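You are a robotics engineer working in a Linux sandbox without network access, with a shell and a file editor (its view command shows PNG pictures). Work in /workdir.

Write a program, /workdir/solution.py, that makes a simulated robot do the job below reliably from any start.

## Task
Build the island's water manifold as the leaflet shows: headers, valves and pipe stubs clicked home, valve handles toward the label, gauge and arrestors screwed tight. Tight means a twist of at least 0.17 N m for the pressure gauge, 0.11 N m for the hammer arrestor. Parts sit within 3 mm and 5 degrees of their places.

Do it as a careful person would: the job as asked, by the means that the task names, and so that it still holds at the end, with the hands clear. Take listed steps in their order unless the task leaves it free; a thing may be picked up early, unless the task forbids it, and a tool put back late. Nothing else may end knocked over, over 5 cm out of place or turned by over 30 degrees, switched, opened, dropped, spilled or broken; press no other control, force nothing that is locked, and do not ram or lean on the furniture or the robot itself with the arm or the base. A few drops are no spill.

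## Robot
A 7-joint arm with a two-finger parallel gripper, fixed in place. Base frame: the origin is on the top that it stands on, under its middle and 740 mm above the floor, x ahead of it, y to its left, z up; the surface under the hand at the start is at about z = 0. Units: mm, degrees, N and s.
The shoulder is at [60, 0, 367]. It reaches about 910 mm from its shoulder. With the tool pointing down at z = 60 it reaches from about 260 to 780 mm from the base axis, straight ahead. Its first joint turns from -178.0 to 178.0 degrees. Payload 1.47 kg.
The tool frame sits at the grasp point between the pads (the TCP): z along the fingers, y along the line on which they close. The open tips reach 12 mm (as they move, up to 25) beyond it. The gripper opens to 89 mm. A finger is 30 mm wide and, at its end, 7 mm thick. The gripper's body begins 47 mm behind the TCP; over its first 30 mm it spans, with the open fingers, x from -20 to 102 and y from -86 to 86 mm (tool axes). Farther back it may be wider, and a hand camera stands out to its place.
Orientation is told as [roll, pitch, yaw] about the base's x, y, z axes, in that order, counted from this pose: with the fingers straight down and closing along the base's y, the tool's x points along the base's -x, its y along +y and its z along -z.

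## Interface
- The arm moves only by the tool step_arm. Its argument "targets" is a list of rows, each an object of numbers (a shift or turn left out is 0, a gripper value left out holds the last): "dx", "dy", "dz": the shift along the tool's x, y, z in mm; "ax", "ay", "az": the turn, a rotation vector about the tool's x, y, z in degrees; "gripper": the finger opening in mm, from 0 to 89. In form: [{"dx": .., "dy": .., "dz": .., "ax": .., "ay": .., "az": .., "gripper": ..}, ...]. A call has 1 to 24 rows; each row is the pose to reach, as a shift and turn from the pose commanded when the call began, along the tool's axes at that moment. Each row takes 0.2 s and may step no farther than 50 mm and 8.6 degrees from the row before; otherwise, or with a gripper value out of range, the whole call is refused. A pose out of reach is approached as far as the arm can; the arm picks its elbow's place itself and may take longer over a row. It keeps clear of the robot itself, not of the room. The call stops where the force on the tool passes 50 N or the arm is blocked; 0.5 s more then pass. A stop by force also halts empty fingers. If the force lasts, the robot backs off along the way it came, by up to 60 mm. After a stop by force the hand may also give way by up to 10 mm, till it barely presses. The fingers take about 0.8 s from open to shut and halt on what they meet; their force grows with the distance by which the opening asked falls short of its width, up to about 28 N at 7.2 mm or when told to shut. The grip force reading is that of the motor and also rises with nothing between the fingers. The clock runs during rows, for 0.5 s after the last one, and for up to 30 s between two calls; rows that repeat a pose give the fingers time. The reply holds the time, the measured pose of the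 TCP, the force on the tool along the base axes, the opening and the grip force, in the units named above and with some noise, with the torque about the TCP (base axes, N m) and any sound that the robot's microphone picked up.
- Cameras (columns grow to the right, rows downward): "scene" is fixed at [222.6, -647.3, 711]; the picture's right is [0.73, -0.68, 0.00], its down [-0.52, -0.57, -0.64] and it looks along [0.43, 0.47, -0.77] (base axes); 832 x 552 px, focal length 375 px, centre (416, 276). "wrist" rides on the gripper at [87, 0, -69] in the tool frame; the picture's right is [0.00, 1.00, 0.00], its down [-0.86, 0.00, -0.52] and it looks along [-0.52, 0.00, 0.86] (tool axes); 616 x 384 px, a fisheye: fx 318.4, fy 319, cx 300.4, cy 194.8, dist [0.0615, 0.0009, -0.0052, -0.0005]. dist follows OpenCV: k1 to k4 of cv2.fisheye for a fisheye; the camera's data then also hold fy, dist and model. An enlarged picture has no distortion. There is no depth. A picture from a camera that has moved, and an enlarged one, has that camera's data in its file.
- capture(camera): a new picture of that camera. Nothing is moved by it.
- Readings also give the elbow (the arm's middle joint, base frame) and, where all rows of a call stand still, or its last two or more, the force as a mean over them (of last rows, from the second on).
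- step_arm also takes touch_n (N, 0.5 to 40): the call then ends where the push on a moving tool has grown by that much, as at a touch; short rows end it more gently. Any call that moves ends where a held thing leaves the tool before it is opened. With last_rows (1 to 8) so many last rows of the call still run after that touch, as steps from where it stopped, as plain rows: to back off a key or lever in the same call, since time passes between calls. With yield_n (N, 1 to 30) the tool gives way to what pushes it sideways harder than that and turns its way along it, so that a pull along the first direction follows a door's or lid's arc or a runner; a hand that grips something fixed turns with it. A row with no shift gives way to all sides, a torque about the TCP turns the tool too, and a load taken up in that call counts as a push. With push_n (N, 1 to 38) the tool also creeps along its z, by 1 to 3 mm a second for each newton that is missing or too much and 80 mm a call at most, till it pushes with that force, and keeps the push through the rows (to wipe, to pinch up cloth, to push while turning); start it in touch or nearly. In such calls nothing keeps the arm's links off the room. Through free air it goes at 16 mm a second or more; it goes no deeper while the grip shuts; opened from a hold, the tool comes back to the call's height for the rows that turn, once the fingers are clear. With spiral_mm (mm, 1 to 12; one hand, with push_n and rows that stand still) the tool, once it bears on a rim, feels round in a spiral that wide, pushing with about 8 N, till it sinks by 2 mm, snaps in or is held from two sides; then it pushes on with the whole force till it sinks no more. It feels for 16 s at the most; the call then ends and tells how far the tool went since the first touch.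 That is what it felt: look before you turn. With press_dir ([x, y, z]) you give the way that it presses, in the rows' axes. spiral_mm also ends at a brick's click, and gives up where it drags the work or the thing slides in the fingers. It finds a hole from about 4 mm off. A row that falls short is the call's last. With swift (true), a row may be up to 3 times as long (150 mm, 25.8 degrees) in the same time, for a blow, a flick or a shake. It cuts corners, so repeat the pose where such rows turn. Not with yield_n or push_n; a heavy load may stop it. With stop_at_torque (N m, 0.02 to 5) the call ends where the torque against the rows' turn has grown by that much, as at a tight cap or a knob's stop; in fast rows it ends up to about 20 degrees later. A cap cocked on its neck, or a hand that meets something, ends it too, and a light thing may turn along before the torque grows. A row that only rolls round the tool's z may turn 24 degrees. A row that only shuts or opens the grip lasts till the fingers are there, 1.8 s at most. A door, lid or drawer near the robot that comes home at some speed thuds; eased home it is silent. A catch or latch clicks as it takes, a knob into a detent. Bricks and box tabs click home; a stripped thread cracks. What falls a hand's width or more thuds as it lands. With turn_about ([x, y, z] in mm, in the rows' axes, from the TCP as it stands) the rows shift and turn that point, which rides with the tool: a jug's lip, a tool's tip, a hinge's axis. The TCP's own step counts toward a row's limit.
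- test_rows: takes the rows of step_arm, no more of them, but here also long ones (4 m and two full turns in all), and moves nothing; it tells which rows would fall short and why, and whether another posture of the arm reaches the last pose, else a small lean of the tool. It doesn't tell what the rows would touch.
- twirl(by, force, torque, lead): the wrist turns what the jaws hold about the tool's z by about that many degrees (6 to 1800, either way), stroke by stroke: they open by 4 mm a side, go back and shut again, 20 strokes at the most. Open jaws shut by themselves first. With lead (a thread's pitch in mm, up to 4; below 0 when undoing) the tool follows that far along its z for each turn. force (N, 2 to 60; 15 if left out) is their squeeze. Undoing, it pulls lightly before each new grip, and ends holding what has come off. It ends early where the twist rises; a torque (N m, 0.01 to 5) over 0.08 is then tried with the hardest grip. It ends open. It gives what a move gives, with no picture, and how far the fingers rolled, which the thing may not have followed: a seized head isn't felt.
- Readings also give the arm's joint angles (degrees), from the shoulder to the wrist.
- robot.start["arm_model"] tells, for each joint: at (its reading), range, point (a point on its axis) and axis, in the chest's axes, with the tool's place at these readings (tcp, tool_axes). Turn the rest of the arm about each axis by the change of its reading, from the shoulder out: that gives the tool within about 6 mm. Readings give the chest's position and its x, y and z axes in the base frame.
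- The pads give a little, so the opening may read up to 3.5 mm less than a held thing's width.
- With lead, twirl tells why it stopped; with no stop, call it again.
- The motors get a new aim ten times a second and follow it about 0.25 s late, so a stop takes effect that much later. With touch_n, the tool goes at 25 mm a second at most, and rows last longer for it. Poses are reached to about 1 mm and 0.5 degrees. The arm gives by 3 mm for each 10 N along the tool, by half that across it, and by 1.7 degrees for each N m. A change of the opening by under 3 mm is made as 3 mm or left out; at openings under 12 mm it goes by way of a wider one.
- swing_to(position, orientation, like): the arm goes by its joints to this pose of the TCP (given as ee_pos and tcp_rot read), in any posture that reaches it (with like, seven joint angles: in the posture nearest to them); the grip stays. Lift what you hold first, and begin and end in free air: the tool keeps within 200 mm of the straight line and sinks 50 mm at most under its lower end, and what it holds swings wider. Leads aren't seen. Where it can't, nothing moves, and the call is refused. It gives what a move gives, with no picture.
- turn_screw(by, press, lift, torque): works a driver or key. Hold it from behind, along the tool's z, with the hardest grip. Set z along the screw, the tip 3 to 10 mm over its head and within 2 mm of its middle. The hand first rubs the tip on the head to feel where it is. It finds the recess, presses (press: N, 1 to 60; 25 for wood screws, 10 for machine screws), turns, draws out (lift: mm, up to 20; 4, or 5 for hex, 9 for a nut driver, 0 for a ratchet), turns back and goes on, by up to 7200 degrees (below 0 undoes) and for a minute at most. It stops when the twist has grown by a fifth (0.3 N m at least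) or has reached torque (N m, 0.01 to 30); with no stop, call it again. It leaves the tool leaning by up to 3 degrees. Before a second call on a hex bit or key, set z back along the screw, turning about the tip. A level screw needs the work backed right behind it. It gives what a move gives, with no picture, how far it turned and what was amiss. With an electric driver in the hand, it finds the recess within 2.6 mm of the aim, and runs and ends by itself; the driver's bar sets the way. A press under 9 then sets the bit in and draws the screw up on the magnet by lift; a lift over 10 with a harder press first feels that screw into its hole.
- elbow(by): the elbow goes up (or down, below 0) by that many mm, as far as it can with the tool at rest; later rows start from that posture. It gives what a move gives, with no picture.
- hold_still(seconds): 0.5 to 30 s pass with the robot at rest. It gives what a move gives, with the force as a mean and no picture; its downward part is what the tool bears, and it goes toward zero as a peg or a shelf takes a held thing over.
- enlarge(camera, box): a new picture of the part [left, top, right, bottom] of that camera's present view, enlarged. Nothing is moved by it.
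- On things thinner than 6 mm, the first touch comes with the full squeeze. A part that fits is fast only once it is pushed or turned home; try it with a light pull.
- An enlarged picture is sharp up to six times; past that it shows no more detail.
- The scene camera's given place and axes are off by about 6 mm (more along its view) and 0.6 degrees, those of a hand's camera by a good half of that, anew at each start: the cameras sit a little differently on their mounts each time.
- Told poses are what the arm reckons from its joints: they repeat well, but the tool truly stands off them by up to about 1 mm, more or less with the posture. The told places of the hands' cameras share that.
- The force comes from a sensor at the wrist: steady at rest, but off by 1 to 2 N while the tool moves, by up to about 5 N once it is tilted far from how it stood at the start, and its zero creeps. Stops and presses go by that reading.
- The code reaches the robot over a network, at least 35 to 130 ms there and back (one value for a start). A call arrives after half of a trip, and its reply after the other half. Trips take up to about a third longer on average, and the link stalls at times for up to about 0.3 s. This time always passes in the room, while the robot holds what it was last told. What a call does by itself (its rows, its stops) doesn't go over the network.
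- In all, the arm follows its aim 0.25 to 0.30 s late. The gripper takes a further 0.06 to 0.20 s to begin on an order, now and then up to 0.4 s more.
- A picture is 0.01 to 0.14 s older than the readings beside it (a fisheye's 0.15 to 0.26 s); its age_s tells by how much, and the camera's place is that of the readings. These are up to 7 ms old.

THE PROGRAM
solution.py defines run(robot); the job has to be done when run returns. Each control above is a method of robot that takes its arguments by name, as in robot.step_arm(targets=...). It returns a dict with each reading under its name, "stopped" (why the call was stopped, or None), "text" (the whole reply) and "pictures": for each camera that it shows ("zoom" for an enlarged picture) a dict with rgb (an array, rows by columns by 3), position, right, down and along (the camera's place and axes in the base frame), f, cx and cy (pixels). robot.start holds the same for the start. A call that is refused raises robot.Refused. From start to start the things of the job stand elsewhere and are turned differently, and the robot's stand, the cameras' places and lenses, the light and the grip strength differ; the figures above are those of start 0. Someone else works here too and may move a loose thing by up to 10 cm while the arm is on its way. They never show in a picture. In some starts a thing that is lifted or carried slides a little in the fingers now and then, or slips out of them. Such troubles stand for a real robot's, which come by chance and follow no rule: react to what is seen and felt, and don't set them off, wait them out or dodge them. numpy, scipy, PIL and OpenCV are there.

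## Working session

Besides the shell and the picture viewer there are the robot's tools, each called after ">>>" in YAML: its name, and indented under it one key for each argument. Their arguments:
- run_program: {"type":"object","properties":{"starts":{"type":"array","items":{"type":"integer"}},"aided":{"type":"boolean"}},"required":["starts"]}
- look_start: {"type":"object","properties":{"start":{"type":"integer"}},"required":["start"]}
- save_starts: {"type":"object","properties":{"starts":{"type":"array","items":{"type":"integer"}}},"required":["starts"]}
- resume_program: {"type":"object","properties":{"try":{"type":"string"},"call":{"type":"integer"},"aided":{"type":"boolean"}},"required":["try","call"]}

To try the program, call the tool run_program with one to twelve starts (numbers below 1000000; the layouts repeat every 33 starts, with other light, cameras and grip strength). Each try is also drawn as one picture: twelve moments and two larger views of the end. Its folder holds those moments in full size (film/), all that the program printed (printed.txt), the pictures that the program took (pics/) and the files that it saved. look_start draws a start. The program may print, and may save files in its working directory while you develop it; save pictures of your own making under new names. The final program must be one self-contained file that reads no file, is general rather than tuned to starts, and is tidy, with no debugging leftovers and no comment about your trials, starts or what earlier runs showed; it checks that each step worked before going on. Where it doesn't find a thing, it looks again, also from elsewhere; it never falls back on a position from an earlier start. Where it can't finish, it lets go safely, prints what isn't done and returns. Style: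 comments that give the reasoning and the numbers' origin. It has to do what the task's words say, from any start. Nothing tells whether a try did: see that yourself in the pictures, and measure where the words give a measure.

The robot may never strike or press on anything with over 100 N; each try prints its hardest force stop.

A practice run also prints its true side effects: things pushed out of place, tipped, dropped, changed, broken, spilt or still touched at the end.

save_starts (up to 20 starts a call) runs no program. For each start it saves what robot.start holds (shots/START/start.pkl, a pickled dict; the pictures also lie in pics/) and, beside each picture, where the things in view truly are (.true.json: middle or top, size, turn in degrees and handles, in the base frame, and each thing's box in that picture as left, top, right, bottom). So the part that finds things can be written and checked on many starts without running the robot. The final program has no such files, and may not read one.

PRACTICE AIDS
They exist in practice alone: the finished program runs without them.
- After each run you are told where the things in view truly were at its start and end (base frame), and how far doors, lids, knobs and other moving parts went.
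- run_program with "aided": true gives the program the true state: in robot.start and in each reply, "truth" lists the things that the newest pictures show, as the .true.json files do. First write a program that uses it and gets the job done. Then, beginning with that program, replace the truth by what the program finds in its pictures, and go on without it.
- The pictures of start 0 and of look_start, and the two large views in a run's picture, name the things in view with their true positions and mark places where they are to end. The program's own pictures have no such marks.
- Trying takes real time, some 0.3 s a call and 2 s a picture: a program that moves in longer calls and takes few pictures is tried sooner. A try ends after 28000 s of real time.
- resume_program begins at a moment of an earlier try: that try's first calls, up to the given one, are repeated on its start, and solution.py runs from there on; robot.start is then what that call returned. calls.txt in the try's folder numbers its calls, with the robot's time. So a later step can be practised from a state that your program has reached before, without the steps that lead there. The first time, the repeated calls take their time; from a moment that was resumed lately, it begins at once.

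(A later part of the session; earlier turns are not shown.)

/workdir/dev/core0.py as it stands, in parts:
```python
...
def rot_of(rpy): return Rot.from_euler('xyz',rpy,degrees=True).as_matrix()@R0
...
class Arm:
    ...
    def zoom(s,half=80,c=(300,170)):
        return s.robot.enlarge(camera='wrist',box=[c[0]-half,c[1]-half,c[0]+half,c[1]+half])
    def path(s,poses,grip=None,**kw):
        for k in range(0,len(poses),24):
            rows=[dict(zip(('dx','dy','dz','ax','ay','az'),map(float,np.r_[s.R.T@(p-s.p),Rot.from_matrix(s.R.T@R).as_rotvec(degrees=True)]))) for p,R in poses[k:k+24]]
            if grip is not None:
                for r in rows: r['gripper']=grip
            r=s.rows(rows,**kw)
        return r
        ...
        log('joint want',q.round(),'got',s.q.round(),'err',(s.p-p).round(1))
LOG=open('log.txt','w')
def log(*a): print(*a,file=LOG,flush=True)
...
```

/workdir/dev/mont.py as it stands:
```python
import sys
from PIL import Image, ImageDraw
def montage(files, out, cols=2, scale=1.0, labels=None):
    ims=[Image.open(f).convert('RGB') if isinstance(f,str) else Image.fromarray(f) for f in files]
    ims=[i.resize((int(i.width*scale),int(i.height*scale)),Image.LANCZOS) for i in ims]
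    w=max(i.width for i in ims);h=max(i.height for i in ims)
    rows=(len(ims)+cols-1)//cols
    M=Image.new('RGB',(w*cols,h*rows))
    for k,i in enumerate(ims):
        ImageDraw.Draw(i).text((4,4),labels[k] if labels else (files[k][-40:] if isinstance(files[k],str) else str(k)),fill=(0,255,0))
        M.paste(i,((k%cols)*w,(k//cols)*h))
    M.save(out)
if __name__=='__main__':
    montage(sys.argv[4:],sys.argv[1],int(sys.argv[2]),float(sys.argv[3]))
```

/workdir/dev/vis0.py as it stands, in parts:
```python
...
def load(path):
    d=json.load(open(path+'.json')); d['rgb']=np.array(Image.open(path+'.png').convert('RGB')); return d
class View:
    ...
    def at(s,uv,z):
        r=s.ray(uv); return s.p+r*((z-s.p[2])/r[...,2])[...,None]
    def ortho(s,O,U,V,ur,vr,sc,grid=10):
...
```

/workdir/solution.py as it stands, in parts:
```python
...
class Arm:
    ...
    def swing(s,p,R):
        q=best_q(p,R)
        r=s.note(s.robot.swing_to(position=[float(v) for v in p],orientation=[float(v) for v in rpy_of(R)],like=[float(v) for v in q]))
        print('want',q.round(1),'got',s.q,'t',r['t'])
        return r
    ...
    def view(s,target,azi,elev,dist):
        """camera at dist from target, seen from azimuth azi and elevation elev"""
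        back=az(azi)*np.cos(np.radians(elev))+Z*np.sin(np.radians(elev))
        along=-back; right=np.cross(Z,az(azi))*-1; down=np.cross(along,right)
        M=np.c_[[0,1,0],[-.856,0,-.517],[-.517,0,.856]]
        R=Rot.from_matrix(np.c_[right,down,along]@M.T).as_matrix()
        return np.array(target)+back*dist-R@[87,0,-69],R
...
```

```bash
cd /workdir && D=$(ls -d runs/* | tail -1); cat $D/log.txt | cut -c1-330; F=($(ls $D/pics/*zoom.png)); python3 dev/mont.py /tmp/a.png 2 1 ${F[0]} ${F[1]} ${F[2]} ${F[-1]}
```

```text
joint want [-126.   35.   40.  169.  -70.  -74.   18.] got [-113.   30.   30.  168.  -68.  -81.   21.] err [-0.6  0.2 -0.3]
hand {'t': 10.6, 'ee_pos': [330.0, -250.0, 330.4], 'tcp_rot': [-90.3, 49.2, 74.3], 'force': [0.6, 0.3, -0.4], 'mean force': [0.77, 0.39, -0.28], 'torque': [-0.01, -0.06, -0.08], 'width': 88.7}
joint want [-126.   35.   40.  169.  -70.  -74.   18.] got [-114.   31.   31.  168.  -68.  -81.   21.] err [ 0.1  0.2 -0.9]
hand {'t': 13.5, 'ee_pos': [330.3, -249.6, 330.0], 'tcp_rot': [-89.9, 49.6, 75.1], 'force': [0.4, 0.3, -0.3], 'mean force': [0.59, 0.37, -0.19], 'torque': [-0.01, -0.05, -0.06], 'width': 29.5}
joint want [-126.   35.   40.  169.  -70.  -74.  -72.] got [-103.   28.   22.  168.  -67.  -86.  -66.] err [-0.1 -0.9  1. ]
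hand {'t': 18.2, 'ee_pos': [330.8, -249.9, 329.9], 'tcp_rot': [89.8, 40.4, -105.7], 'force': [0.5, 0.3, -0.3], 'mean force': [0.51, 0.3, -0.29], 'torque': [-0.02, -0.05, -0.07], 'width': 29.5}
joint want [ 26. -16.   0. 152.   0.  45.  28.] got [-26. -27.  53. 151.  28.  50.   6.] err [-1.  -0.8 -0.7]
down {'t': 27.8, 'ee_pos': [365.0, 149.7, 27.7], 'tcp_rot': [0.2, -0.1, 178.0], 'force': [-0.3, 0.2, 0.1], 'mean force': [-0.01, 0.05, -0.21], 'torque': [-0.03, -0.05, 0.0], 'width': 49.7}
grip {'t': 29.1, 'ee_pos': [364.7, 149.3, 28.0], 'tcp_rot': [0.0, -0.2, 178.0], 'force': [-0.2, -0.3, 0.1], 'mean force': [-0.27, -0.04, 0.47], 'torque': [-0.08, -0.1, -0.02], 'width': 28.1}
lift {'t': 31.4, 'ee_pos': [365.5, 150.0, 178.1], 'tcp_rot': [0.1, 0.1, 178.0], 'force': [0.0, 0.3, -4.5], 'mean force': [-0.37, 0.25, -3.65], 'torque': [-0.04, -0.01, -0.01], 'width': 28.1}
   T cold header [356.0, 151.0, 181.0] -2.0 0 [149.0, 213.0]
joint want [ 48. -34. -66. 158. 136. -47. -70.] got [-12. -55. -38. 179. -37.  56.  77.] err [-0.5  0.1 -0.2]
over {'t': 40.0, 'ee_pos': [215.0, -118.5, 91.3], 'tcp_rot': [-0.1, 0.3, 90.1], 'force': [0.0, 0.0, -4.4], 'mean force': [0.79, 0.14, -5.26], 'torque': [0.01, 0.0, 0.0], 'width': 28.1}
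   T cold header [215.0, -109.0, 94.0] -90.0 1 [62.0, 127.0]
touch {'stopped': "stopped in row 10: the force on the tool changed by as much as was asked; the commanded pose now lies on the row's line, as far along as the tool got", 't': 42.6, 'ee_pos': [215.3, -118.0, 55.4], 'tcp_rot': [0.3, 0.0, 90.2], 'force': [0.0, 0.0, -4.4], 'torque': [0.0, 0.01, -0.01], 'width': 28.1, 'stopped in ro
push8 {'t': 44.2, 'ee_pos': [215.2, -118.2, 54.3], 'tcp_rot': [0.3, 0.0, 90.0], 'force': [0.0, -0.7, -3.9], 'mean force': [-1.3, -0.11, 2.66], 'torque': [0.06, -0.03, -0.03], 'width': 28.1}
push15 {'t': 45.9, 'ee_pos': [215.4, -118.4, 53.5], 'tcp_rot': [0.3, 0.0, 90.2], 'force': [-1.7, -0.1, 4.4], 'mean force': [-2.73, -0.93, 9.35], 'torque': [-0.08, -0.11, -0.13], 'width': 28.1}
push22 {'t': 47.5, 'ee_pos': [215.4, -118.4, 53.4], 'tcp_rot': [0.3, 0.0, 90.1], 'force': [-4.8, -0.7, 18.2], 'mean force': [-3.78, -0.81, 17.27], 'torque': [-0.19, -0.08, 0.09], 'width': 28.1}
push30 {'t': 49.1, 'ee_pos': [215.5, -118.2, 53.1], 'tcp_rot': [0.3, 0.1, 90.1], 'force': [-5.1, -1.2, 27.7], 'mean force': [-4.68, -1.0, 24.52], 'torque': [-0.02, 0.07, 0.04], 'width': 28.1}
push38 {'t': 50.7, 'ee_pos': [215.4, -118.1, 48.8], 'tcp_rot': [0.2, 0.1, 90.1], 'force': [-5.6, -1.1, 28.4], 'mean force': [-5.23, -1.16, 28.05], 'torque': [-0.01, 0.02, -0.02], 'width': 28.1}
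   T cold header [215.0, -109.0, 58.0] -90.0 0 [27.0, 89.0]
rest {'t': 51.6, 'ee_pos': [215.4, -118.1, 48.7], 'tcp_rot': [0.0, -0.1, 90.1], 'force': [-4.2, -0.9, 23.8], 'torque': [-0.08, 0.1, -0.04], 'width': 28.1}
pull {'stopped': "stopped in row 6: the force on the tool changed by as much as was asked; the commanded pose now lies on the row's line, as far along as the tool got", 't': 53.3, 'ee_pos': [215.2, -118.2, 48.8], 'tcp_rot': [-0.1, -0.2, 90.1], 'force': [0.1, -0.1, -4.1], 'torque': [-0.01, 0.0, 0.01], 'width': 28.1, 'stopped in r
   T cold header [215.0, -109.0, 58.0] -90.0 0 [27.0, 89.0]
joint want [ 45. -22.  -0. 157.   0.  46.  49.] got [ 79. -27. -35. 156. -20.  48.  64.] err [1.  0.  0.9]
down {'t': 62.9, 'ee_pos': [280.5, 221.2, 27.3], 'tcp_rot': [0.1, -0.1, 175.8], 'force': [-0.3, 0.1, 0.0], 'mean force': [-0.01, 0.3, -0.02], 'torque': [-0.01, -0.04, 0.0], 'width': 50.4}
grip {'t': 64.1, 'ee_pos': [280.4, 221.1, 27.4], 'tcp_rot': [0.1, -0.1, 175.8], 'force': [0.0, 0.4, 0.9], 'mean force': [-0.25, 0.23, 0.44], 'torque': [-0.08, 0.17, 0.0], 'width': 28.1}
lift {'t': 66.2, 'ee_pos': [280.4, 220.6, 177.7], 'tcp_rot': [-0.1, 0.1, 176.1], 'force': [-0.1, 0.0, -3.2], 'mean force': [-0.39, -0.27, -2.69], 'torque': [0.0, 0.01, 0.0], 'width': 28.1}
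   T hot header [281.0, 220.0, 182.0] -4.0 0 [150.0, 213.0]
joint want [-29. -19.   0. 164.   0.  36.  61.] got [ 24. -33. -59. 161. -41.  45.  91.] err [0.5 0.  1.1]
over {'t': 71.5, 'ee_pos': [314.8, -140.3, 91.1], 'tcp_rot': [0.1, -0.2, 90.1], 'force': [-0.4, 0.0, -3.0], 'mean force': [-0.13, -0.1, -3.31], 'torque': [0.03, -0.06, 0.0], 'width': 28.1}
   T hot header [315.0, -141.0, 95.0] -90.0 0 [64.0, 126.0]
touch {'stopped': "stopped in row 10: the force on the tool changed by as much as was asked; the commanded pose now lies on the row's line, as far along as the tool got", 't': 74.1, 'ee_pos': [315.3, -141.4, 53.3], 'tcp_rot': [0.1, 0.4, 90.1], 'force': [-0.3, 1.3, -2.4], 'torque': [0.03, -0.03, 0.01], 'width': 28.1, 'stopped in 
push8 {'t': 75.8, 'ee_pos': [315.2, -140.3, 49.4], 'tcp_rot': [0.0, 0.4, 90.1], 'force': [-0.5, 3.6, 5.9], 'mean force': [-1.43, 3.17, 3.88], 'torque': [0.2, -0.08, -0.09], 'width': 28.1}
push15 {'t': 77.4, 'ee_pos': [315.2, -140.3, 49.2], 'tcp_rot': [-0.1, 0.4, 90.2], 'force': [-3.6, 3.6, 10.1], 'mean force': [-3.06, 4.89, 10.9], 'torque': [0.29, 0.06, -0.1], 'width': 28.1}
push22 {'t': 79.0, 'ee_pos': [315.4, -140.4, 49.0], 'tcp_rot': [-0.1, 0.4, 90.1], 'force': [-3.6, 5.4, 17.8], 'mean force': [-4.39, 5.43, 18.7], 'torque': [0.07, 0.06, -0.05], 'width': 28.1}
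push30 {'t': 80.6, 'ee_pos': [315.1, -139.8, 47.7], 'tcp_rot': [0.1, 0.5, 90.1], 'force': [-6.3, 6.6, 26.1], 'mean force': [-6.03, 6.22, 25.28], 'torque': [0.0, 0.07, -0.06], 'width': 28.1, 'heard': 'snap'}
push38 {'t': 82.2, 'ee_pos': [315.1, -140.8, 43.1], 'tcp_rot': [0.0, 0.6, 90.1], 'force': [-8.2, 4.4, 33.3], 'mean force': [-6.6, 5.1, 29.35], 'torque': [0.07, 0.05, -0.04], 'width': 28.1}
   T hot header [315.0, -140.0, 52.0] -90.0 0 [21.0, 83.0]
rest {'t': 83.1, 'ee_pos': [315.1, -140.8, 43.0], 'tcp_rot': [0.0, 0.3, 90.2], 'force': [-7.3, 4.6, 27.8], 'torque': [-0.14, 0.08, -0.06], 'width': 28.1}
pull {'t': 85.0, 'ee_pos': [315.1, -140.8, 43.0], 'tcp_rot': [0.0, 0.1, 90.1], 'force': [-2.8, 3.0, 1.6], 'torque': [-0.33, -0.03, 0.2], 'width': 28.1}
   T hot header [315.0, -140.0, 52.0] -90.0 0 [21.0, 83.0]
```

View /tmp/a.png

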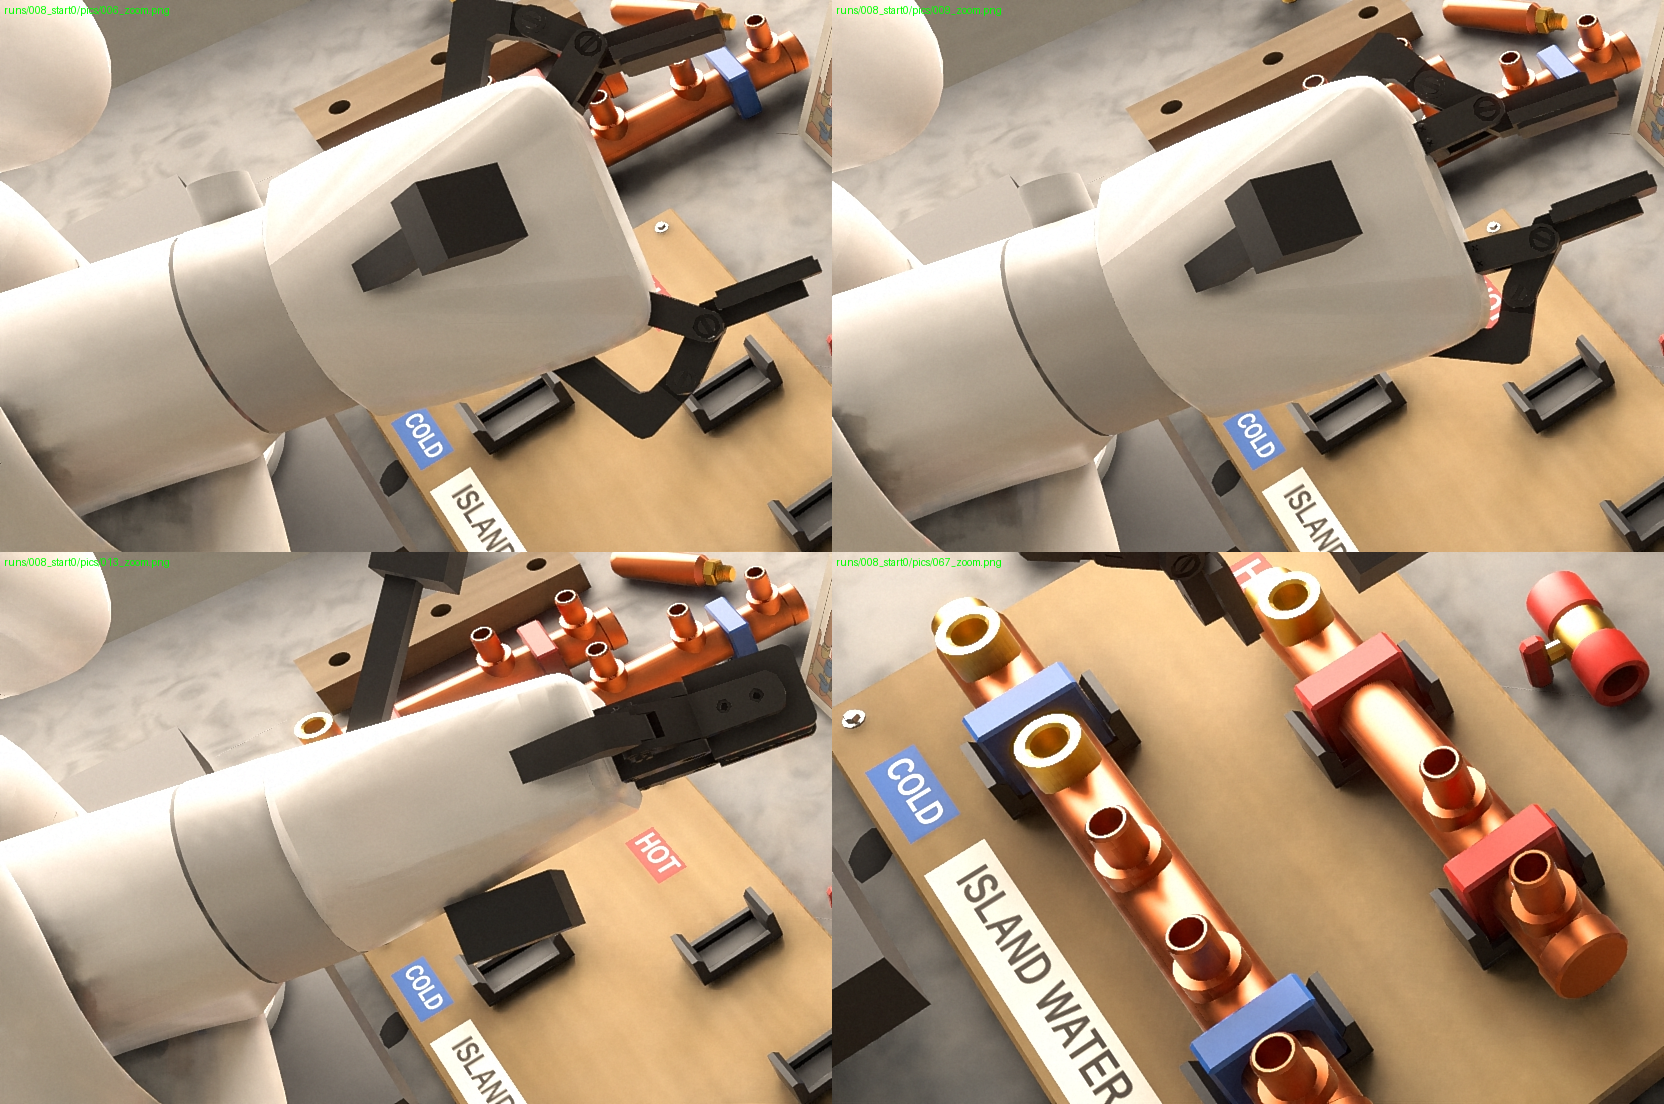

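```bash
cd /workdir
sed -i "s/^LOG=open('log.txt','w')/LOG=open('log.txt','w') if __name__!='core0' else None/" dev/core0.py; cat > /tmp/m.py <<'E'
import sys; sys.path.insert(0,'dev')
from vis0 import *
from mont import montage
P='runs/008_start0/pics/'
ims=[]
for n,p,rpy,ax in (('006',[330,-250,330.4],[-90.3,49.2,74.3],1),('009',[330.3,-249.6,330],[-89.9,49.6,75.1],1),('013',[330.8,-249.9,329.9],[89.8,40.4,-105.7],0)):
    v=View(load(P+n+'_zoom'));R=rot_of(rpy)
    ims.append(v.ortho(p,R[:,2],R[:,ax],(-230,35),(-95,100),2.3,10))
montage(ims,'/tmp/a.png',3)
E
python3 /tmp/m.py
```

```text
(no output)
```

View /tmp/a.png

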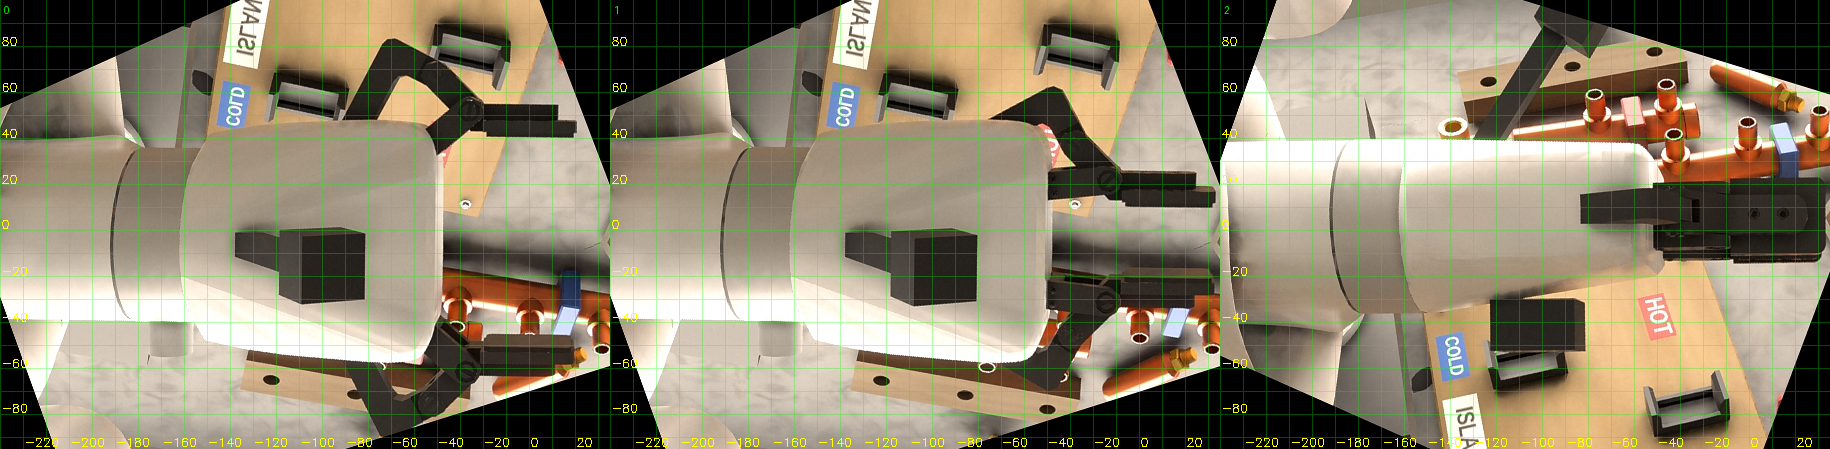

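```bash
cd /workdir
cat > /tmp/m.py <<'E'
import sys,glob; sys.path.insert(0,'dev')
from vis0 import *
from mont import montage
ims=[]
for s in (100,101,102,103,106,108,109,111,116,119,120,121):
    fs=sorted(glob.glob(f'runs/007_start{s}/pics/*wrist.png'))[1:]
    px=[];
    for f in fs:
        v=View(load(f[:-4])); g=np.stack(np.meshgrid(np.arange(616),np.arange(245)),-1)
        P=v.at(g,0); r=np.hypot(P[...,0]-60,P[...,1]); px.append(v.rgb[:245][(r<520)&(r>200)])
    px=np.vstack(px).astype(np.float32)
    sat=1-px.min(1)/(px.max(1)+1); gp=px[(sat<.3)&(px.max(1)>50)&(px.max(1)<230)]
    wb=np.median(gp/gp.mean(1,keepdims=True),0); print(s,wb,np.median(gp))
    zs=np.vstack([load(f[:-4])['rgb'].reshape(-1,3)[::4] for f in sorted(glob.glob(f'runs/007_start{s}/pics/*zoom.png'))]+[px]).astype(np.float32)
    hsv=cv2.cvtColor((zs/wb)[None].astype(np.float32),cv2.COLOR_RGB2HSV)[0]; k=hsv[:,2]>40
    h=(hsv[k,0]+30)%360-30
    H=np.histogram2d(hsv[k,1],h,bins=(100,180),range=((0,1),(-30,60)))[0]
    im=cv2.applyColorMap(np.clip(np.log1p(H)*38,0,255).astype(np.uint8)[::-1],cv2.COLORMAP_INFERNO)[...,::-1]
    im=cv2.resize(im,None,fx=2.4,fy=2.4,interpolation=0)
    for g in range(-20,60,10): x=int((g+30)*4.8);cv2.line(im,(x,0),(x,240),(0,90,0));cv2.putText(im,str(g),(x,235),0,.4,(255,255,255))
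    for g in (.2,.4,.6,.8): y=int(240*(1-g));cv2.line(im,(0,y),(432,y),(0,90,0))
    ims.append(im)
montage(ims,'/tmp/a.png',4)
E
python3 /tmp/m.py
```

```text
100 [1.05 1.03 0.92] 124.0
101 [1.04 1.02 0.94] 84.0
102 [1.05 1.01 0.93] 95.0
103 [1.   0.99 1.01] 108.0
106 [1.03 0.99 0.98] 96.0
108 [1.07 0.99 0.93] 101.0
109 [1.08 0.99 0.93] 110.0
111 [1.06 1.   0.93] 99.0
116 [0.97 1.01 1.03] 112.0
119 [1.03 1.02 0.96] 119.0
120 [1.06 0.99 0.94] 113.0
121 [0.99 1.   1.  ] 119.0
```

View /tmp/a.png

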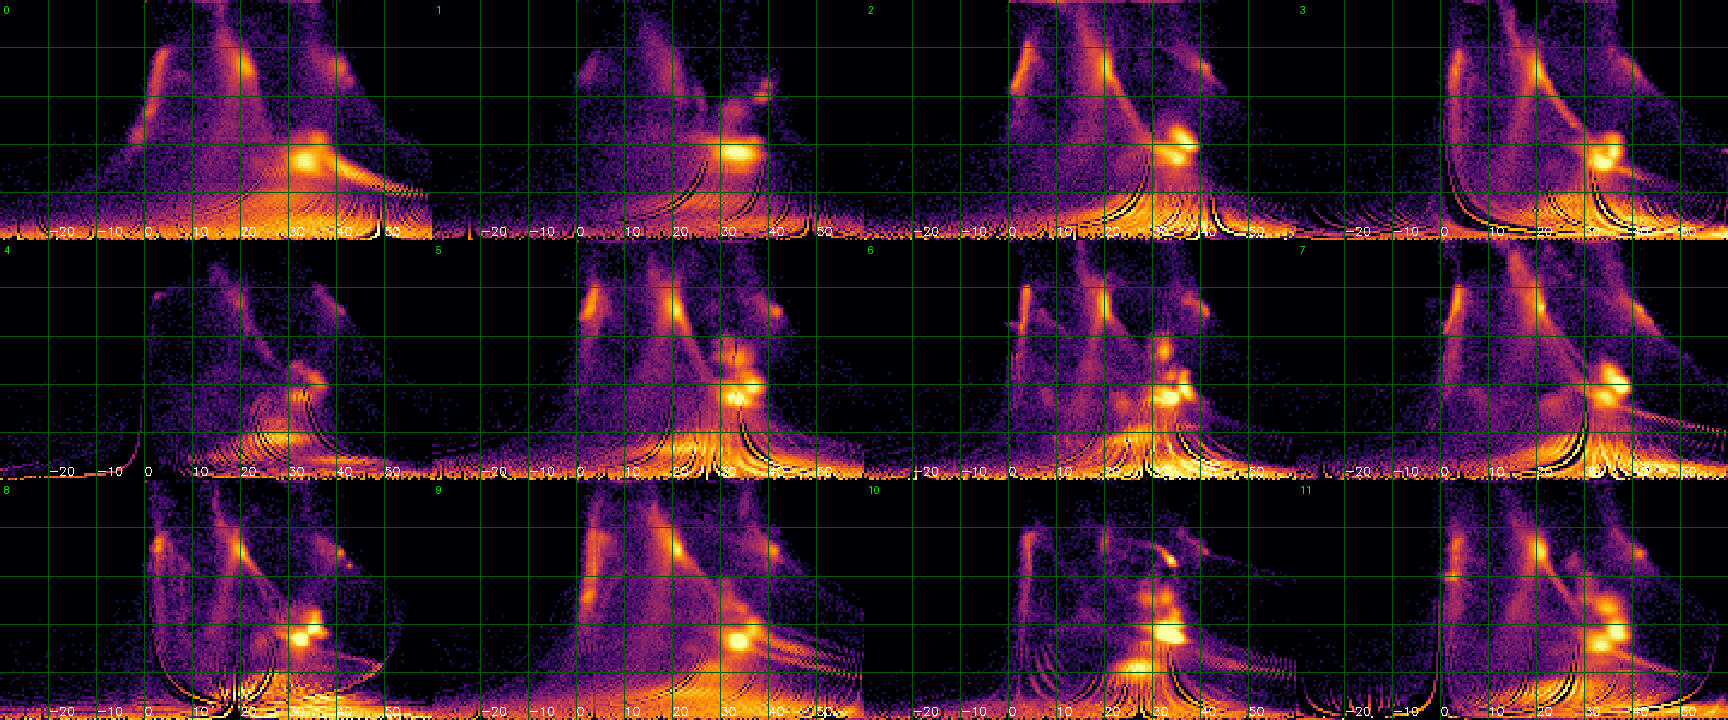

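```bash
mkdir -p /workdir/src && cd /workdir
cat > src/10_geometry.py <<'E'
import itertools

import cv2
import numpy as np
from scipy.ndimage import distance_transform_edt, map_coordinates
from scipy.spatial import ConvexHull
from scipy.spatial.transform import Rotation

# ---------------------------------------------------------------------------------------------
# Poses (4 x 4 matrices; mm and degrees)
# ---------------------------------------------------------------------------------------------

X, Y, Z = np.eye(3)


def unit(v):
    v = np.asarray(v, float)
    return v / (np.linalg.norm(v, axis=-1, keepdims=True) + 1e-12)


def heading(degrees):
    """The level unit vector at this azimuth."""
    return np.array([np.cos(np.radians(degrees)), np.sin(np.radians(degrees)), 0.0])


def azimuth(v):
    return np.degrees(np.arctan2(v[1], v[0]))


def angle_between(a, b):
    return np.degrees(np.arccos(np.clip(unit(a) @ unit(b), -1, 1)))


def pose(position=(0, 0, 0), rotation=np.eye(3)):
    T = np.eye(4)
    T[:3, :3], T[:3, 3] = rotation, position
    return T


def turn(axis, degrees, about=(0, 0, 0)):
    """The turn about a line through a point."""
    R = Rotation.from_rotvec(np.asarray(axis, float) * np.radians(degrees)).as_matrix()
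    return pose(about - R @ about, R)


def frame(position, z, x):
    """The pose with this z axis, and its x axis as near to x as can be."""
    z = unit(z)
    x = unit(np.asarray(x, float) - z * (z @ x))
    return pose(position, np.column_stack([x, np.cross(z, x), z]))


def inverse(T):
    return pose(-T[:3, :3].T @ T[:3, 3], T[:3, :3].T)


def carry(T, points):
    return np.asarray(points, float) @ T[:3, :3].T + T[:3, 3]


def shifted(T, by):
    return pose(by) @ T


def rotation_vector(T):
    return Rotation.from_matrix(T[:3, :3]).as_rotvec(degrees=True)


def blend(A, B, share):
    """The pose that lies this share of the straight way from A to B."""
    step = inverse(A) @ B
    part = Rotation.from_rotvec(rotation_vector(step) * share, degrees=True).as_matrix()
    return A @ pose(step[:3, 3] * share, part)


def ramp(value, zero, one):
    """Rises from 0 to 1 as value goes from zero to one."""
    return np.clip((value - zero) / (one - zero), 0, 1)


class Solid:
    """A convex piece of a thing, in one colour."""

    def __init__(self, colour, corners):
        self.colour = colour
        self.corners = np.asarray(corners, float)
        self.planes = np.unique(ConvexHull(self.corners).equations.round(4), axis=0)
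        self.middle = (self.corners.min(0) + self.corners.max(0)) / 2
        self.radius = np.linalg.norm(self.corners - self.middle, axis=1).max()

    def distance(self, origins, directions):
        """How far each ray goes till it enters the piece; inf where it misses."""
        origins, directions = np.broadcast_arrays(origins, directions)
        found = np.full(len(origins), np.inf)
        near = np.linalg.norm(np.cross(self.middle - origins, directions), axis=1) < self.radius
        slope = directions[near] @ self.planes[:, :3].T
        slope[np.abs(slope) < 1e-9] = 1e-9
        reach = -(origins[near] @ self.planes[:, :3].T + self.planes[:, 3]) / slope
        enter = np.where(slope < 0, reach, -np.inf).max(1)
        leave = np.where(slope > 0, reach, np.inf).min(1)
        found[near] = np.where((enter < leave) & (enter > 0), enter, np.inf)
        return found


def lathe(colour, profile, origin=(0, 0, 0), axis=Z, sides=24):
    """A turned piece from (height, radius) pairs."""
    a = np.arange(sides) * 2 * np.pi / sides
    rings = [np.column_stack([r * np.cos(a), r * np.sin(a), np.full(sides, h)]) for h, r in profile]
    return Solid(colour, carry(frame(origin, axis, np.roll(axis, 1)), np.vstack(rings)))


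def box(colour, xs, ys, zs):
    return Solid(colour, list(itertools.product(xs, ys, zs)))


def first_hit(bodies, origins, directions):
    """For each ray: the distance to the nearest piece of (solids, pose) pairs, and its number."""
    distances = []
    for solids, T in bodies:
        own_origins, own_directions = carry(inverse(T), origins), directions @ T[:3, :3]
        distances += [solid.distance(own_origins, own_directions) for solid in solids]
    distances = np.array(distances)
    nearest = distances.min(0)
    return nearest, np.where(np.isfinite(nearest), distances.argmin(0), -1)

E
cat > src/30_vision.py <<'E'

# ---------------------------------------------------------------------------------------------
# Seeing
# ---------------------------------------------------------------------------------------------

def colour_share(colour, rgb):
    """How much (0 to 1) white-balanced pixels look like this material.

    Measured hues: red -5 to 8, copper 12 to 26, brass 33 to 46, blue near 215. Wood shares the
    hue of brass, but its saturation stays under 0.5; the bench's stays under 0.2.
    """
    hsv = cv2.cvtColor(np.float32(rgb).reshape(1, -1, 3), cv2.COLOR_RGB2HSV).reshape(rgb.shape)
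    hue, saturation, value = (hsv[..., 0] + 60) % 360 - 60, hsv[..., 1], hsv[..., 2]
    hues, saturations = {
        "blue": ((185, 200, 235, 250), (0.17, 0.35, 1.1, 1.2)),
        "red": ((-30, -15, 7, 12), (0.22, 0.42, 1.1, 1.2)),
        "copper": ((7, 12, 26, 31), (0.30, 0.50, 1.1, 1.2)),
        "brass": ((25, 31, 52, 62), (0.46, 0.58, 1.1, 1.2)),
        "wood": ((22, 28, 42, 52), (0.17, 0.27, 0.52, 0.62)),
        "grey": ((-99, -98, 398, 399), (-1, -0.9, 0.17, 0.28)),
    }[colour]
    return (ramp(hue, *hues[:2]) * ramp(hue, hues[3], hues[2])
            * ramp(saturation, *saturations[:2]) * ramp(saturation, saturations[3], saturations[2])
            * ramp(value, 12, 30))


def edge_share(colour, inside, outside):
    """How much (0 to 1) a pair of colours looks like the rim of a piece of this material."""
    light_in, light_out = inside.mean(-1) + 4, outside.mean(-1) + 4
    if colour == "black":
        return ramp(light_in / light_out, 0.93, 0.7) * ramp(np.ptp(inside, axis=-1), 40, 22)
    if colour == "white":
        paler = ramp(inside.min(-1) / (outside.min(-1) + 4), 1.05, 1.3)
        return paler * colour_share("grey", inside)
    own, other = colour_share(colour, inside), colour_share(colour, outside)
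    if colour in ("copper", "brass"):
        # Glare on metal is no rim, but metal in glare against a darker ground is one.
        other = np.maximum(other, ramp(light_out / light_in, 1.15, 1.5) * ramp(light_out, 170, 215))
        own = np.maximum(own, 0.5 * ramp(light_in, 205, 235))
    return np.clip(own - other, 0, 1)


class View:
    """A picture of the wrist camera, with its place corrected by the calibration."""

    def __init__(self, picture, mount=np.eye(4), grey=np.ones(3), hand=None):
        axes = np.column_stack([picture["right"], picture["down"], picture["along"]])
        self.told = pose(picture["position"], Rotation.from_matrix(axes).as_matrix())
        self.pose = self.told @ mount
        self.focal = np.array([picture["f"], picture.get("fy", picture["f"])])
        self.centre = np.array([picture["cx"], picture["cy"]]) - 0.5  # pixels count from a corner
        self.bend = picture.get("dist")
        self.rgb = np.float32(picture["rgb"] / grey)
        self.smooth = cv2.GaussianBlur(self.rgb, (0, 0), 0.8)
        self.size = np.array(self.rgb.shape[1::-1])
        self.hand = [hand] if hand else []  # (solids, pose) of the fingers, which hide things
        self.maps = {}

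    @property
    def eye(self):
        return self.pose[:3, 3]

    def bent(self, angle):
        """OpenCV's fisheye model: the factor by which it stretches an angle off the axis."""
        return np.polyval(np.r_[self.bend[::-1], 1], angle * angle)

    def pixels(self, points):
        own = (np.asarray(points, float) - self.eye) @ self.pose[:3, :3]
        if self.bend is None:
            return own[..., :2] / np.maximum(own[..., 2:], 1) * self.focal + self.centre
        off = np.hypot(own[..., 0], own[..., 1]) + 1e-9
        angle = np.minimum(np.arctan2(off, own[..., 2]), 1.5)
        return own[..., :2] * (angle * self.bent(angle) / off)[..., None] * self.focal + self.centre

    def rays(self, pixels):
        flat = (np.asarray(pixels, float) - self.centre) / self.focal
        if self.bend is not None:
            off = np.linalg.norm(flat, axis=-1) + 1e-9
            angle = off
            for _ in range(6):
                angle = off / self.bent(angle)
            flat = flat * (np.tan(angle) / off)[..., None]
        return unit(np.concatenate([flat, np.ones_like(flat[..., :1])], -1)) @ self.pose[:3, :3].T

    def on_level(self, pixels, height):
        rays = self.rays(pixels)
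        return self.eye + rays * ((height - self.eye[2]) / np.minimum(rays[..., 2:], -0.01))

    def shows(self, pixels, margin=3):
        return ((pixels >= margin) & (pixels < self.size - 1 - margin)).all(-1)

    def colours(self, pixels):
        at = [pixels[..., 1], pixels[..., 0]]
        return np.stack([map_coordinates(self.smooth[..., c], at, order=1, mode="nearest")
                         for c in range(3)], -1)


class Outline:
    """The points of a thing's outline that a view should show, and where it does show them."""

    def __init__(self, view, solids, T, others=()):
        self.view = view
        bodies = [(solids, T)] + list(others) + view.hand
        palette = np.array([solid.colour for group, _ in bodies for solid in group] + [""])
        to_camera = inverse(view.pose) @ T
        spacing = max(1.5, np.sqrt(sum(solid.radius for solid in solids)) / 7)
        points, tangents, owners = [np.zeros((0, 3))], [np.zeros((0, 3))], [np.zeros(0, int)]
        for number, solid in enumerate(solids):
            own = carry(to_camera, solid.corners)
            if solid.colour == "plain" or own[:, 2].min() < 10:
                continue
            rim = solid.corners[cv2.convexHull(np.float32(own[:, :2] / own[:, 2:]),
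                                               returnPoints=False)[:, 0]]
            sides = np.roll(rim, -1, 0) - rim
            ends = np.cumsum(np.linalg.norm(sides, axis=1))
            at = np.arange(spacing / 2, ends[-1], spacing)
            side = np.searchsorted(ends, at)
            points.append(rim[side] + sides[side] - unit(sides[side]) * (ends[side] - at)[:, None])
            tangents.append(unit(sides[side]))
            owners.append(np.full(len(at), number))
        points, tangents, owners = map(np.concatenate, (points, tangents, owners))
        world = carry(T, points)
        pixels = view.pixels(world)
        along = view.pixels(world + 0.2 * tangents @ T[:3, :3].T) - pixels
        normals = unit(along[:, ::-1] * [1, -1])
        depth = np.linalg.norm(world - view.eye, axis=1)
        scale = view.focal[0] / depth  # pixels per mm
        nudge = normals * np.maximum(0.7 * scale, 1.0)[:, None]
        _, inner = first_hit(bodies, view.eye, view.rays(pixels - nudge))
        beyond, outer = first_hit(bodies, view.eye, view.rays(pixels + nudge))
        # An edge that runs along the line of sight is short in the picture, and counts less.
        weights = np.linalg.norm(along, axis=1) / (0.2 * scale)
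        keep = ((inner == owners) & (beyond > depth - 1.5) & (palette[outer] != palette[owners])
                & view.shows(pixels) & (weights > 0.2))
        self.points, self.normals, self.scale = points[keep], normals[keep], scale[keep]
        self.weights, self.palette, self.expected = weights[keep], palette[owners[keep]], pixels[keep]
        self.found, self.strength = self.expected, np.zeros(keep.sum())

    def search(self, reach):
        """Looks across the outline, this many mm each way, for the rim of each piece."""
        if not len(self.points):
            return self
        half = max(3.0, reach * np.median(self.scale))
        step = max(0.5, half / 24)
        offsets = np.arange(-np.ceil(half / step), np.ceil(half / step) + 1) * step
        gap = int(np.ceil(max(1.5, 0.35 * np.median(self.scale)) / step))
        wide = np.arange(-len(offsets) // 2 + 1 - gap, len(offsets) // 2 + 1 + gap) * step
        line = self.view.colours(self.expected[:, None] + wide[:, None] * self.normals[:, None])
        inside, outside = line[:, :-2 * gap], line[:, 2 * gap:]
        share = np.zeros(inside.shape[:2])
        for colour in set(self.palette):
            rows = self.palette == colour
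            share[rows] = edge_share(colour, inside[rows], outside[rows])
        slope = np.linalg.norm(np.gradient(line, axis=1), axis=2)[:, gap:-gap]
        merit = share * np.sqrt(slope) * np.exp(-0.5 * (offsets / half) ** 2)
        rows, best = np.arange(len(line)), merit.argmax(1)
        # The materials tell which rim it is; the steepest change of colour tells just where.
        window = np.clip(best[:, None] + np.arange(-gap, gap + 1), 0, len(offsets) - 1)
        steep = slope[rows[:, None], window]
        steep = np.maximum(steep - 0.6 * steep.max(1, keepdims=True), 1e-9)
        offset = (offsets[window] * steep).sum(1) / steep.sum(1)
        self.found = self.expected + offset[:, None] * self.normals
        self.strength = ramp(share[rows, best], 0.1, 0.5) * self.view.shows(self.found)
        return self

    def misfit(self, T):
        """How far (mm) each point of the outline lies from the rim that was found."""
        off = self.view.pixels(carry(T, self.points)) - self.found
        return (off * self.normals).sum(1) / self.scale

    def trust(self, T, tolerance):
        tolerance = np.maximum(tolerance, 0.5 / self.scale)
        return self.weights * self.strength / (1 + (self.misfit(T) / tolerance) ** 2)


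def refine(outlines, place, doubts, tolerance, start):
    """Gauss-Newton on the numbers that place(numbers) turns into a pose; doubts are their priors."""
    def misfits(numbers):
        T = place(numbers)
        return np.concatenate([outline.misfit(T) for outline in outlines])

    numbers = start.copy()
    for _ in range(3):
        slopes = np.column_stack([misfits(numbers + 0.01 * e) for e in np.eye(len(numbers))])
        now, T = misfits(numbers), place(numbers)
        slopes = (slopes - now[:, None]) / 0.01
        # Neighbouring points err together, so each is worth only a part of a measurement.
        trust = 0.5 * np.concatenate([outline.trust(T, tolerance) for outline in outlines])
        prior = 1 / np.asarray(doubts, float) ** 2
        numbers -= np.linalg.solve(slopes.T @ (slopes * trust[:, None]) + np.diag(prior),
                                   slopes.T @ (now * trust) + prior * numbers)
    return numbers


def support(outlines, T):
    """The share of the outline along which the pictures show a rim."""
    total = sum(outline.weights.sum() for outline in outlines)
    met = sum((outline.weights * outline.strength
               * (np.abs(outline.misfit(T)) < np.maximum(0.8, 1.3 / outline.scale))).sum()
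              for outline in outlines)
    return met / total if total > 12 else 0.0


def fit(views, solids, T, freedoms, reach, others=()):
    """Moves a model till its outline lies on the pictures' rims. Returns its pose and support.

    A freedom is (axis, point, doubt): a shift along the axis if point is None, else a turn.
    """
    def place(numbers):
        moved = T
        for (axis, point, _), number in zip(freedoms, numbers):
            moved = (pose(axis * number) if point is None else turn(axis, number, point)) @ moved
        return moved

    numbers = np.zeros(len(freedoms))
    reaches = [reach] + [r for r in reach * 0.6 ** np.arange(8) if r > 1.5] + [1.5]
    for r in reaches:
        outlines = [Outline(view, solids, place(numbers), others).search(r) for view in views]
        numbers = refine(outlines, place, [f[2] for f in freedoms], r / 4, numbers)
    return place(numbers), support(outlines, place(numbers))

E
cat > dev/lib.py <<'E'
import sys,glob,json,pickle,os
sys.path.insert(0,'/workdir/dev')
import numpy as np
from PIL import Image
from mont import montage
np.set_printoptions(precision=2,suppress=True,linewidth=170)
for _f in sorted(glob.glob('/workdir/src/*.py')):
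    exec(compile(open(_f).read(),_f,'exec'))
def load(path):
    path=path[:-4] if path.endswith('.png') else path
    d=json.load(open(path+'.json')); d['rgb']=np.array(Image.open(path+'.png').convert('RGB'))
    if 'dist' in d: d['dist']=np.array(d['dist'])
    return d
def fixpose(f): return pose(f[:3],Rotation.from_rotvec(f[3:6],degrees=True).as_matrix())
def draw(view,things,im=None,scale=1,reach=1.5,colour=None):
    if im is None: im=cv2.resize(np.uint8(np.clip(view.rgb,0,255)),None,fx=scale,fy=scale,interpolation=cv2.INTER_CUBIC)
    for solids,T in things:
        o=Outline(view,solids,T).search(reach)
        if not len(o.points): continue
        good=(o.strength>.5)&(abs(o.misfit(T))<np.maximum(.8,1.3/o.scale))
        for p,g in zip((o.expected+.5)*scale-.5,good): cv2.circle(im,(int(p[0]*8),int(p[1]*8)),8 if view.bend is None else 4,colour or ((0,255,0) if g else (255,0,255)),-1,cv2.LINE_AA,3)
    return im
def ortho(s,O,U,V,ur,vr,sc,grid=10):
    u=np.arange(ur[0],ur[1],1/sc);v=np.arange(vr[1],vr[0],-1/sc)
    P=np.array(O)+u[None,:,None]*np.array(U)+v[:,None,None]*np.array(V)
    m=s.pixels(P).astype(np.float32); im=np.uint8(np.clip(cv2.remap(s.rgb,m[...,0],m[...,1],cv2.INTER_CUBIC),0,255))
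    if grid:
        o=im.copy()
        for g in np.arange(np.ceil(ur[0]/grid)*grid,ur[1],grid): x=int(round((g-ur[0])*sc)); cv2.line(o,(x,0),(x,len(v)),(0,255,0),1)
        for g in np.arange(np.ceil(vr[0]/grid)*grid,vr[1],grid): y=int(round((vr[1]-g)*sc)); cv2.line(o,(0,y),(len(u),y),(0,255,0),1)
        im=cv2.addWeighted(im,.7,o,.3,0); k=max(1,int(np.ceil(35/(grid*sc))))*grid
        for g in np.arange(np.ceil(ur[0]/k)*k,ur[1],k): cv2.putText(im,f'{g:.0f}',(int((g-ur[0])*sc)+1,len(v)-3),0,.4,(255,255,0))
        for g in np.arange(np.ceil(vr[0]/k)*k,vr[1],k): cv2.putText(im,f'{g:.0f}',(1,int((vr[1]-g)*sc)-1),0,.4,(255,255,0))
    return im
def shapefit(views,build,par,place,pp,doubts=None,reaches=(4,3,2,1.5,1.5),mountfree=False,log=True):
    """fit shape parameters (dict) and pose parameters (array; place(pp)->T, may set view poses)"""
    from scipy.optimize import least_squares
    keys=list(par); x0=np.r_[[par[k] for k in keys],pp]; x=x0.copy(); n=len(keys)
    for r in reaches:
        S=build(dict(zip(keys,x[:n]))); T=place(x[n:])
        os_=[Outline(v,S,T).search(r) for v in views]
        C=np.vstack([s.corners for s in S]); D=[]
        for i in range(n):
            y=x[:n].copy(); y[i]+=.01; D.append((np.vstack([s.corners for s in build(dict(zip(keys,y)))])-C)/.01)
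        D=np.array(D); own=np.concatenate([[i]*len(s.corners) for i,s in enumerate(S)]); col=np.array([S[i].colour for i in own])
        M=[]
        for o in os_:
            m=np.zeros((n,len(o.points),3))
            for j,p in enumerate(o.points):
                best=(9,)
                for i,s in enumerate(S):
                    if s.colour!=o.palette[j] or abs((s.planes[:,:3]@p+s.planes[:,3]).max())>.05: continue
                    idx=np.where(own==i)[0]; d=C[idx]-p; L=np.linalg.norm(d,axis=1)+1e-9; c=(d/L[:,None])@(d/L[:,None]).T
                    a,b=np.unravel_index(c.argmin(),c.shape)
                    if c[a,b]<best[0]: best=(c[a,b],idx[a],idx[b],L[b]/(L[a]+L[b]))
                if len(best)>1: m[:,j]=D[:,best[1]]*best[3]+D[:,best[2]]*(1-best[3])
            M.append(m)
        base=[o.points.copy() for o in os_]; xb=x.copy()
        def res(y):
            T=place(y[n:]); out=[]
            for o,b,m in zip(os_,base,M):
                o.points=b+np.tensordot(y[:n]-xb[:n],m,1); out.append(o.misfit(T)*np.sqrt(o.weights*o.strength*np.minimum(1,o.scale/2)))
            return np.concatenate(out+[(y-x0)*.03])
        s=least_squares(res,x,loss='cauchy',f_scale=r/6); x=s.x
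    print({k:round(float(v),2) for k,v in zip(keys,x[:n])},x[n:],'support',round(support(os_,place(x[n:])),2),'med',np.median(abs(s.fun[s.fun!=0])).round(3))
    return build(dict(zip(keys,x[:n]))),place(x[n:]),x[n:]
E
cat > /tmp/m.py <<'E'
import sys; sys.path.insert(0,'dev')
from lib import *
P='runs/006_start0/pics/'; grey=np.array([1.04,1.0,.94])
vs=[View(load(P+n),grey=grey) for n in ('025_wrist','026_zoom','030_wrist','031_zoom','035_wrist','036_zoom','040_wrist','041_zoom','044_wrist','045_zoom','049_wrist','050_zoom')]
c0=[v.centre.copy() for v in vs]
def build(p):
    S=[box('wood',(-p['L'],p['L']),(-p['W'],p['W']),(-18,0))]
    for c,k in (('white','l'),('blue','c'),('red','h')):
        S.append(box(c,(p[k+'x']-p[k+'w'],p[k+'x']+p[k+'w']),(p[k+'y']-p[k+'h'],p[k+'y']+p[k+'h']),(0,.3)))
    for x,y in ((p['x1'],p['y1']),(p['x2'],p['y1']),(p['x3'],p['y2']),(p['x4'],p['y2'])):
        xs=(x-p['cl'],x+p['cl'])
        S.append(box('black',xs,(y-p['cW'],y+p['cW']),(0,p['e'])))
        for s in(-1,1): S.append(Solid('black',[(a,y+s*b,c) for a in xs for b,c in ((p['cW'],0),(p['cW'],p['H']),(p['cW']-3.5,p['H']),(20.5,p['H']-6),(20.5,0))]))
    return S
def place(q):
    for v,c in zip(vs,c0): v.pose=v.told@fixpose(q[4:10]); v.centre=c+(q[10:12] if v.bend is not None else 0)
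    return pose([q[0],q[1],q[2]])@turn(Z,q[3])
par=dict(L=170,W=105,lx=-8.5,ly=-93,lw=75,lh=12,cx=-123.5,cy=-93,cw=22.5,ch=10,hx=-117.5,hy=58,hw=21,hh=10,x1=-97,x2=84.5,x3=-24,x4=84.5,y1=-41.4,y2=58,cl=13,cW=27,H=26,e=10)
S,T,q=shapefit(vs,build,par,place,np.r_[256.4,-120.4,18.3,-89.85,np.load('dev/fix0.npy'),0,0],reaches=(4,3,2,1.5,1.5,1.2))
np.save('dev/fix0b.npy',q[4:10])
montage([draw(v,[(S,T)]) for v in (vs[3],vs[11],vs[4])],'/tmp/a.png',3)
E
time python3 /tmp/m.py
```

```text
{'L': 172.11, 'W': 107.85, 'lx': -7.78, 'ly': -91.88, 'lw': 75.57, 'lh': 12.15, 'cx': -123.65, 'cy': -91.86, 'cw': 22.74, 'ch': 10.03, 'hx': -119.44, 'hy': 60.12, 'hw': 22.45, 'hh': 9.91, 'x1': -96.22, 'x2': 87.97, 'x3': -21.75, 'x4': 88.05, 'y1': -40.51, 'y2': 60.22, 'cl': 13.38, 'cW': 27.01, 'H': 24.19, 'e': 9.57} [ 254.93 -118.68   17.64  -89.94    0.86    1.06   -4.68    0.12   -0.22   -0.24   -0.19   -0.29] support 0.75 med 0.134
real	0m6.251s
user	0m8.896s
sys	0m0.108s
```

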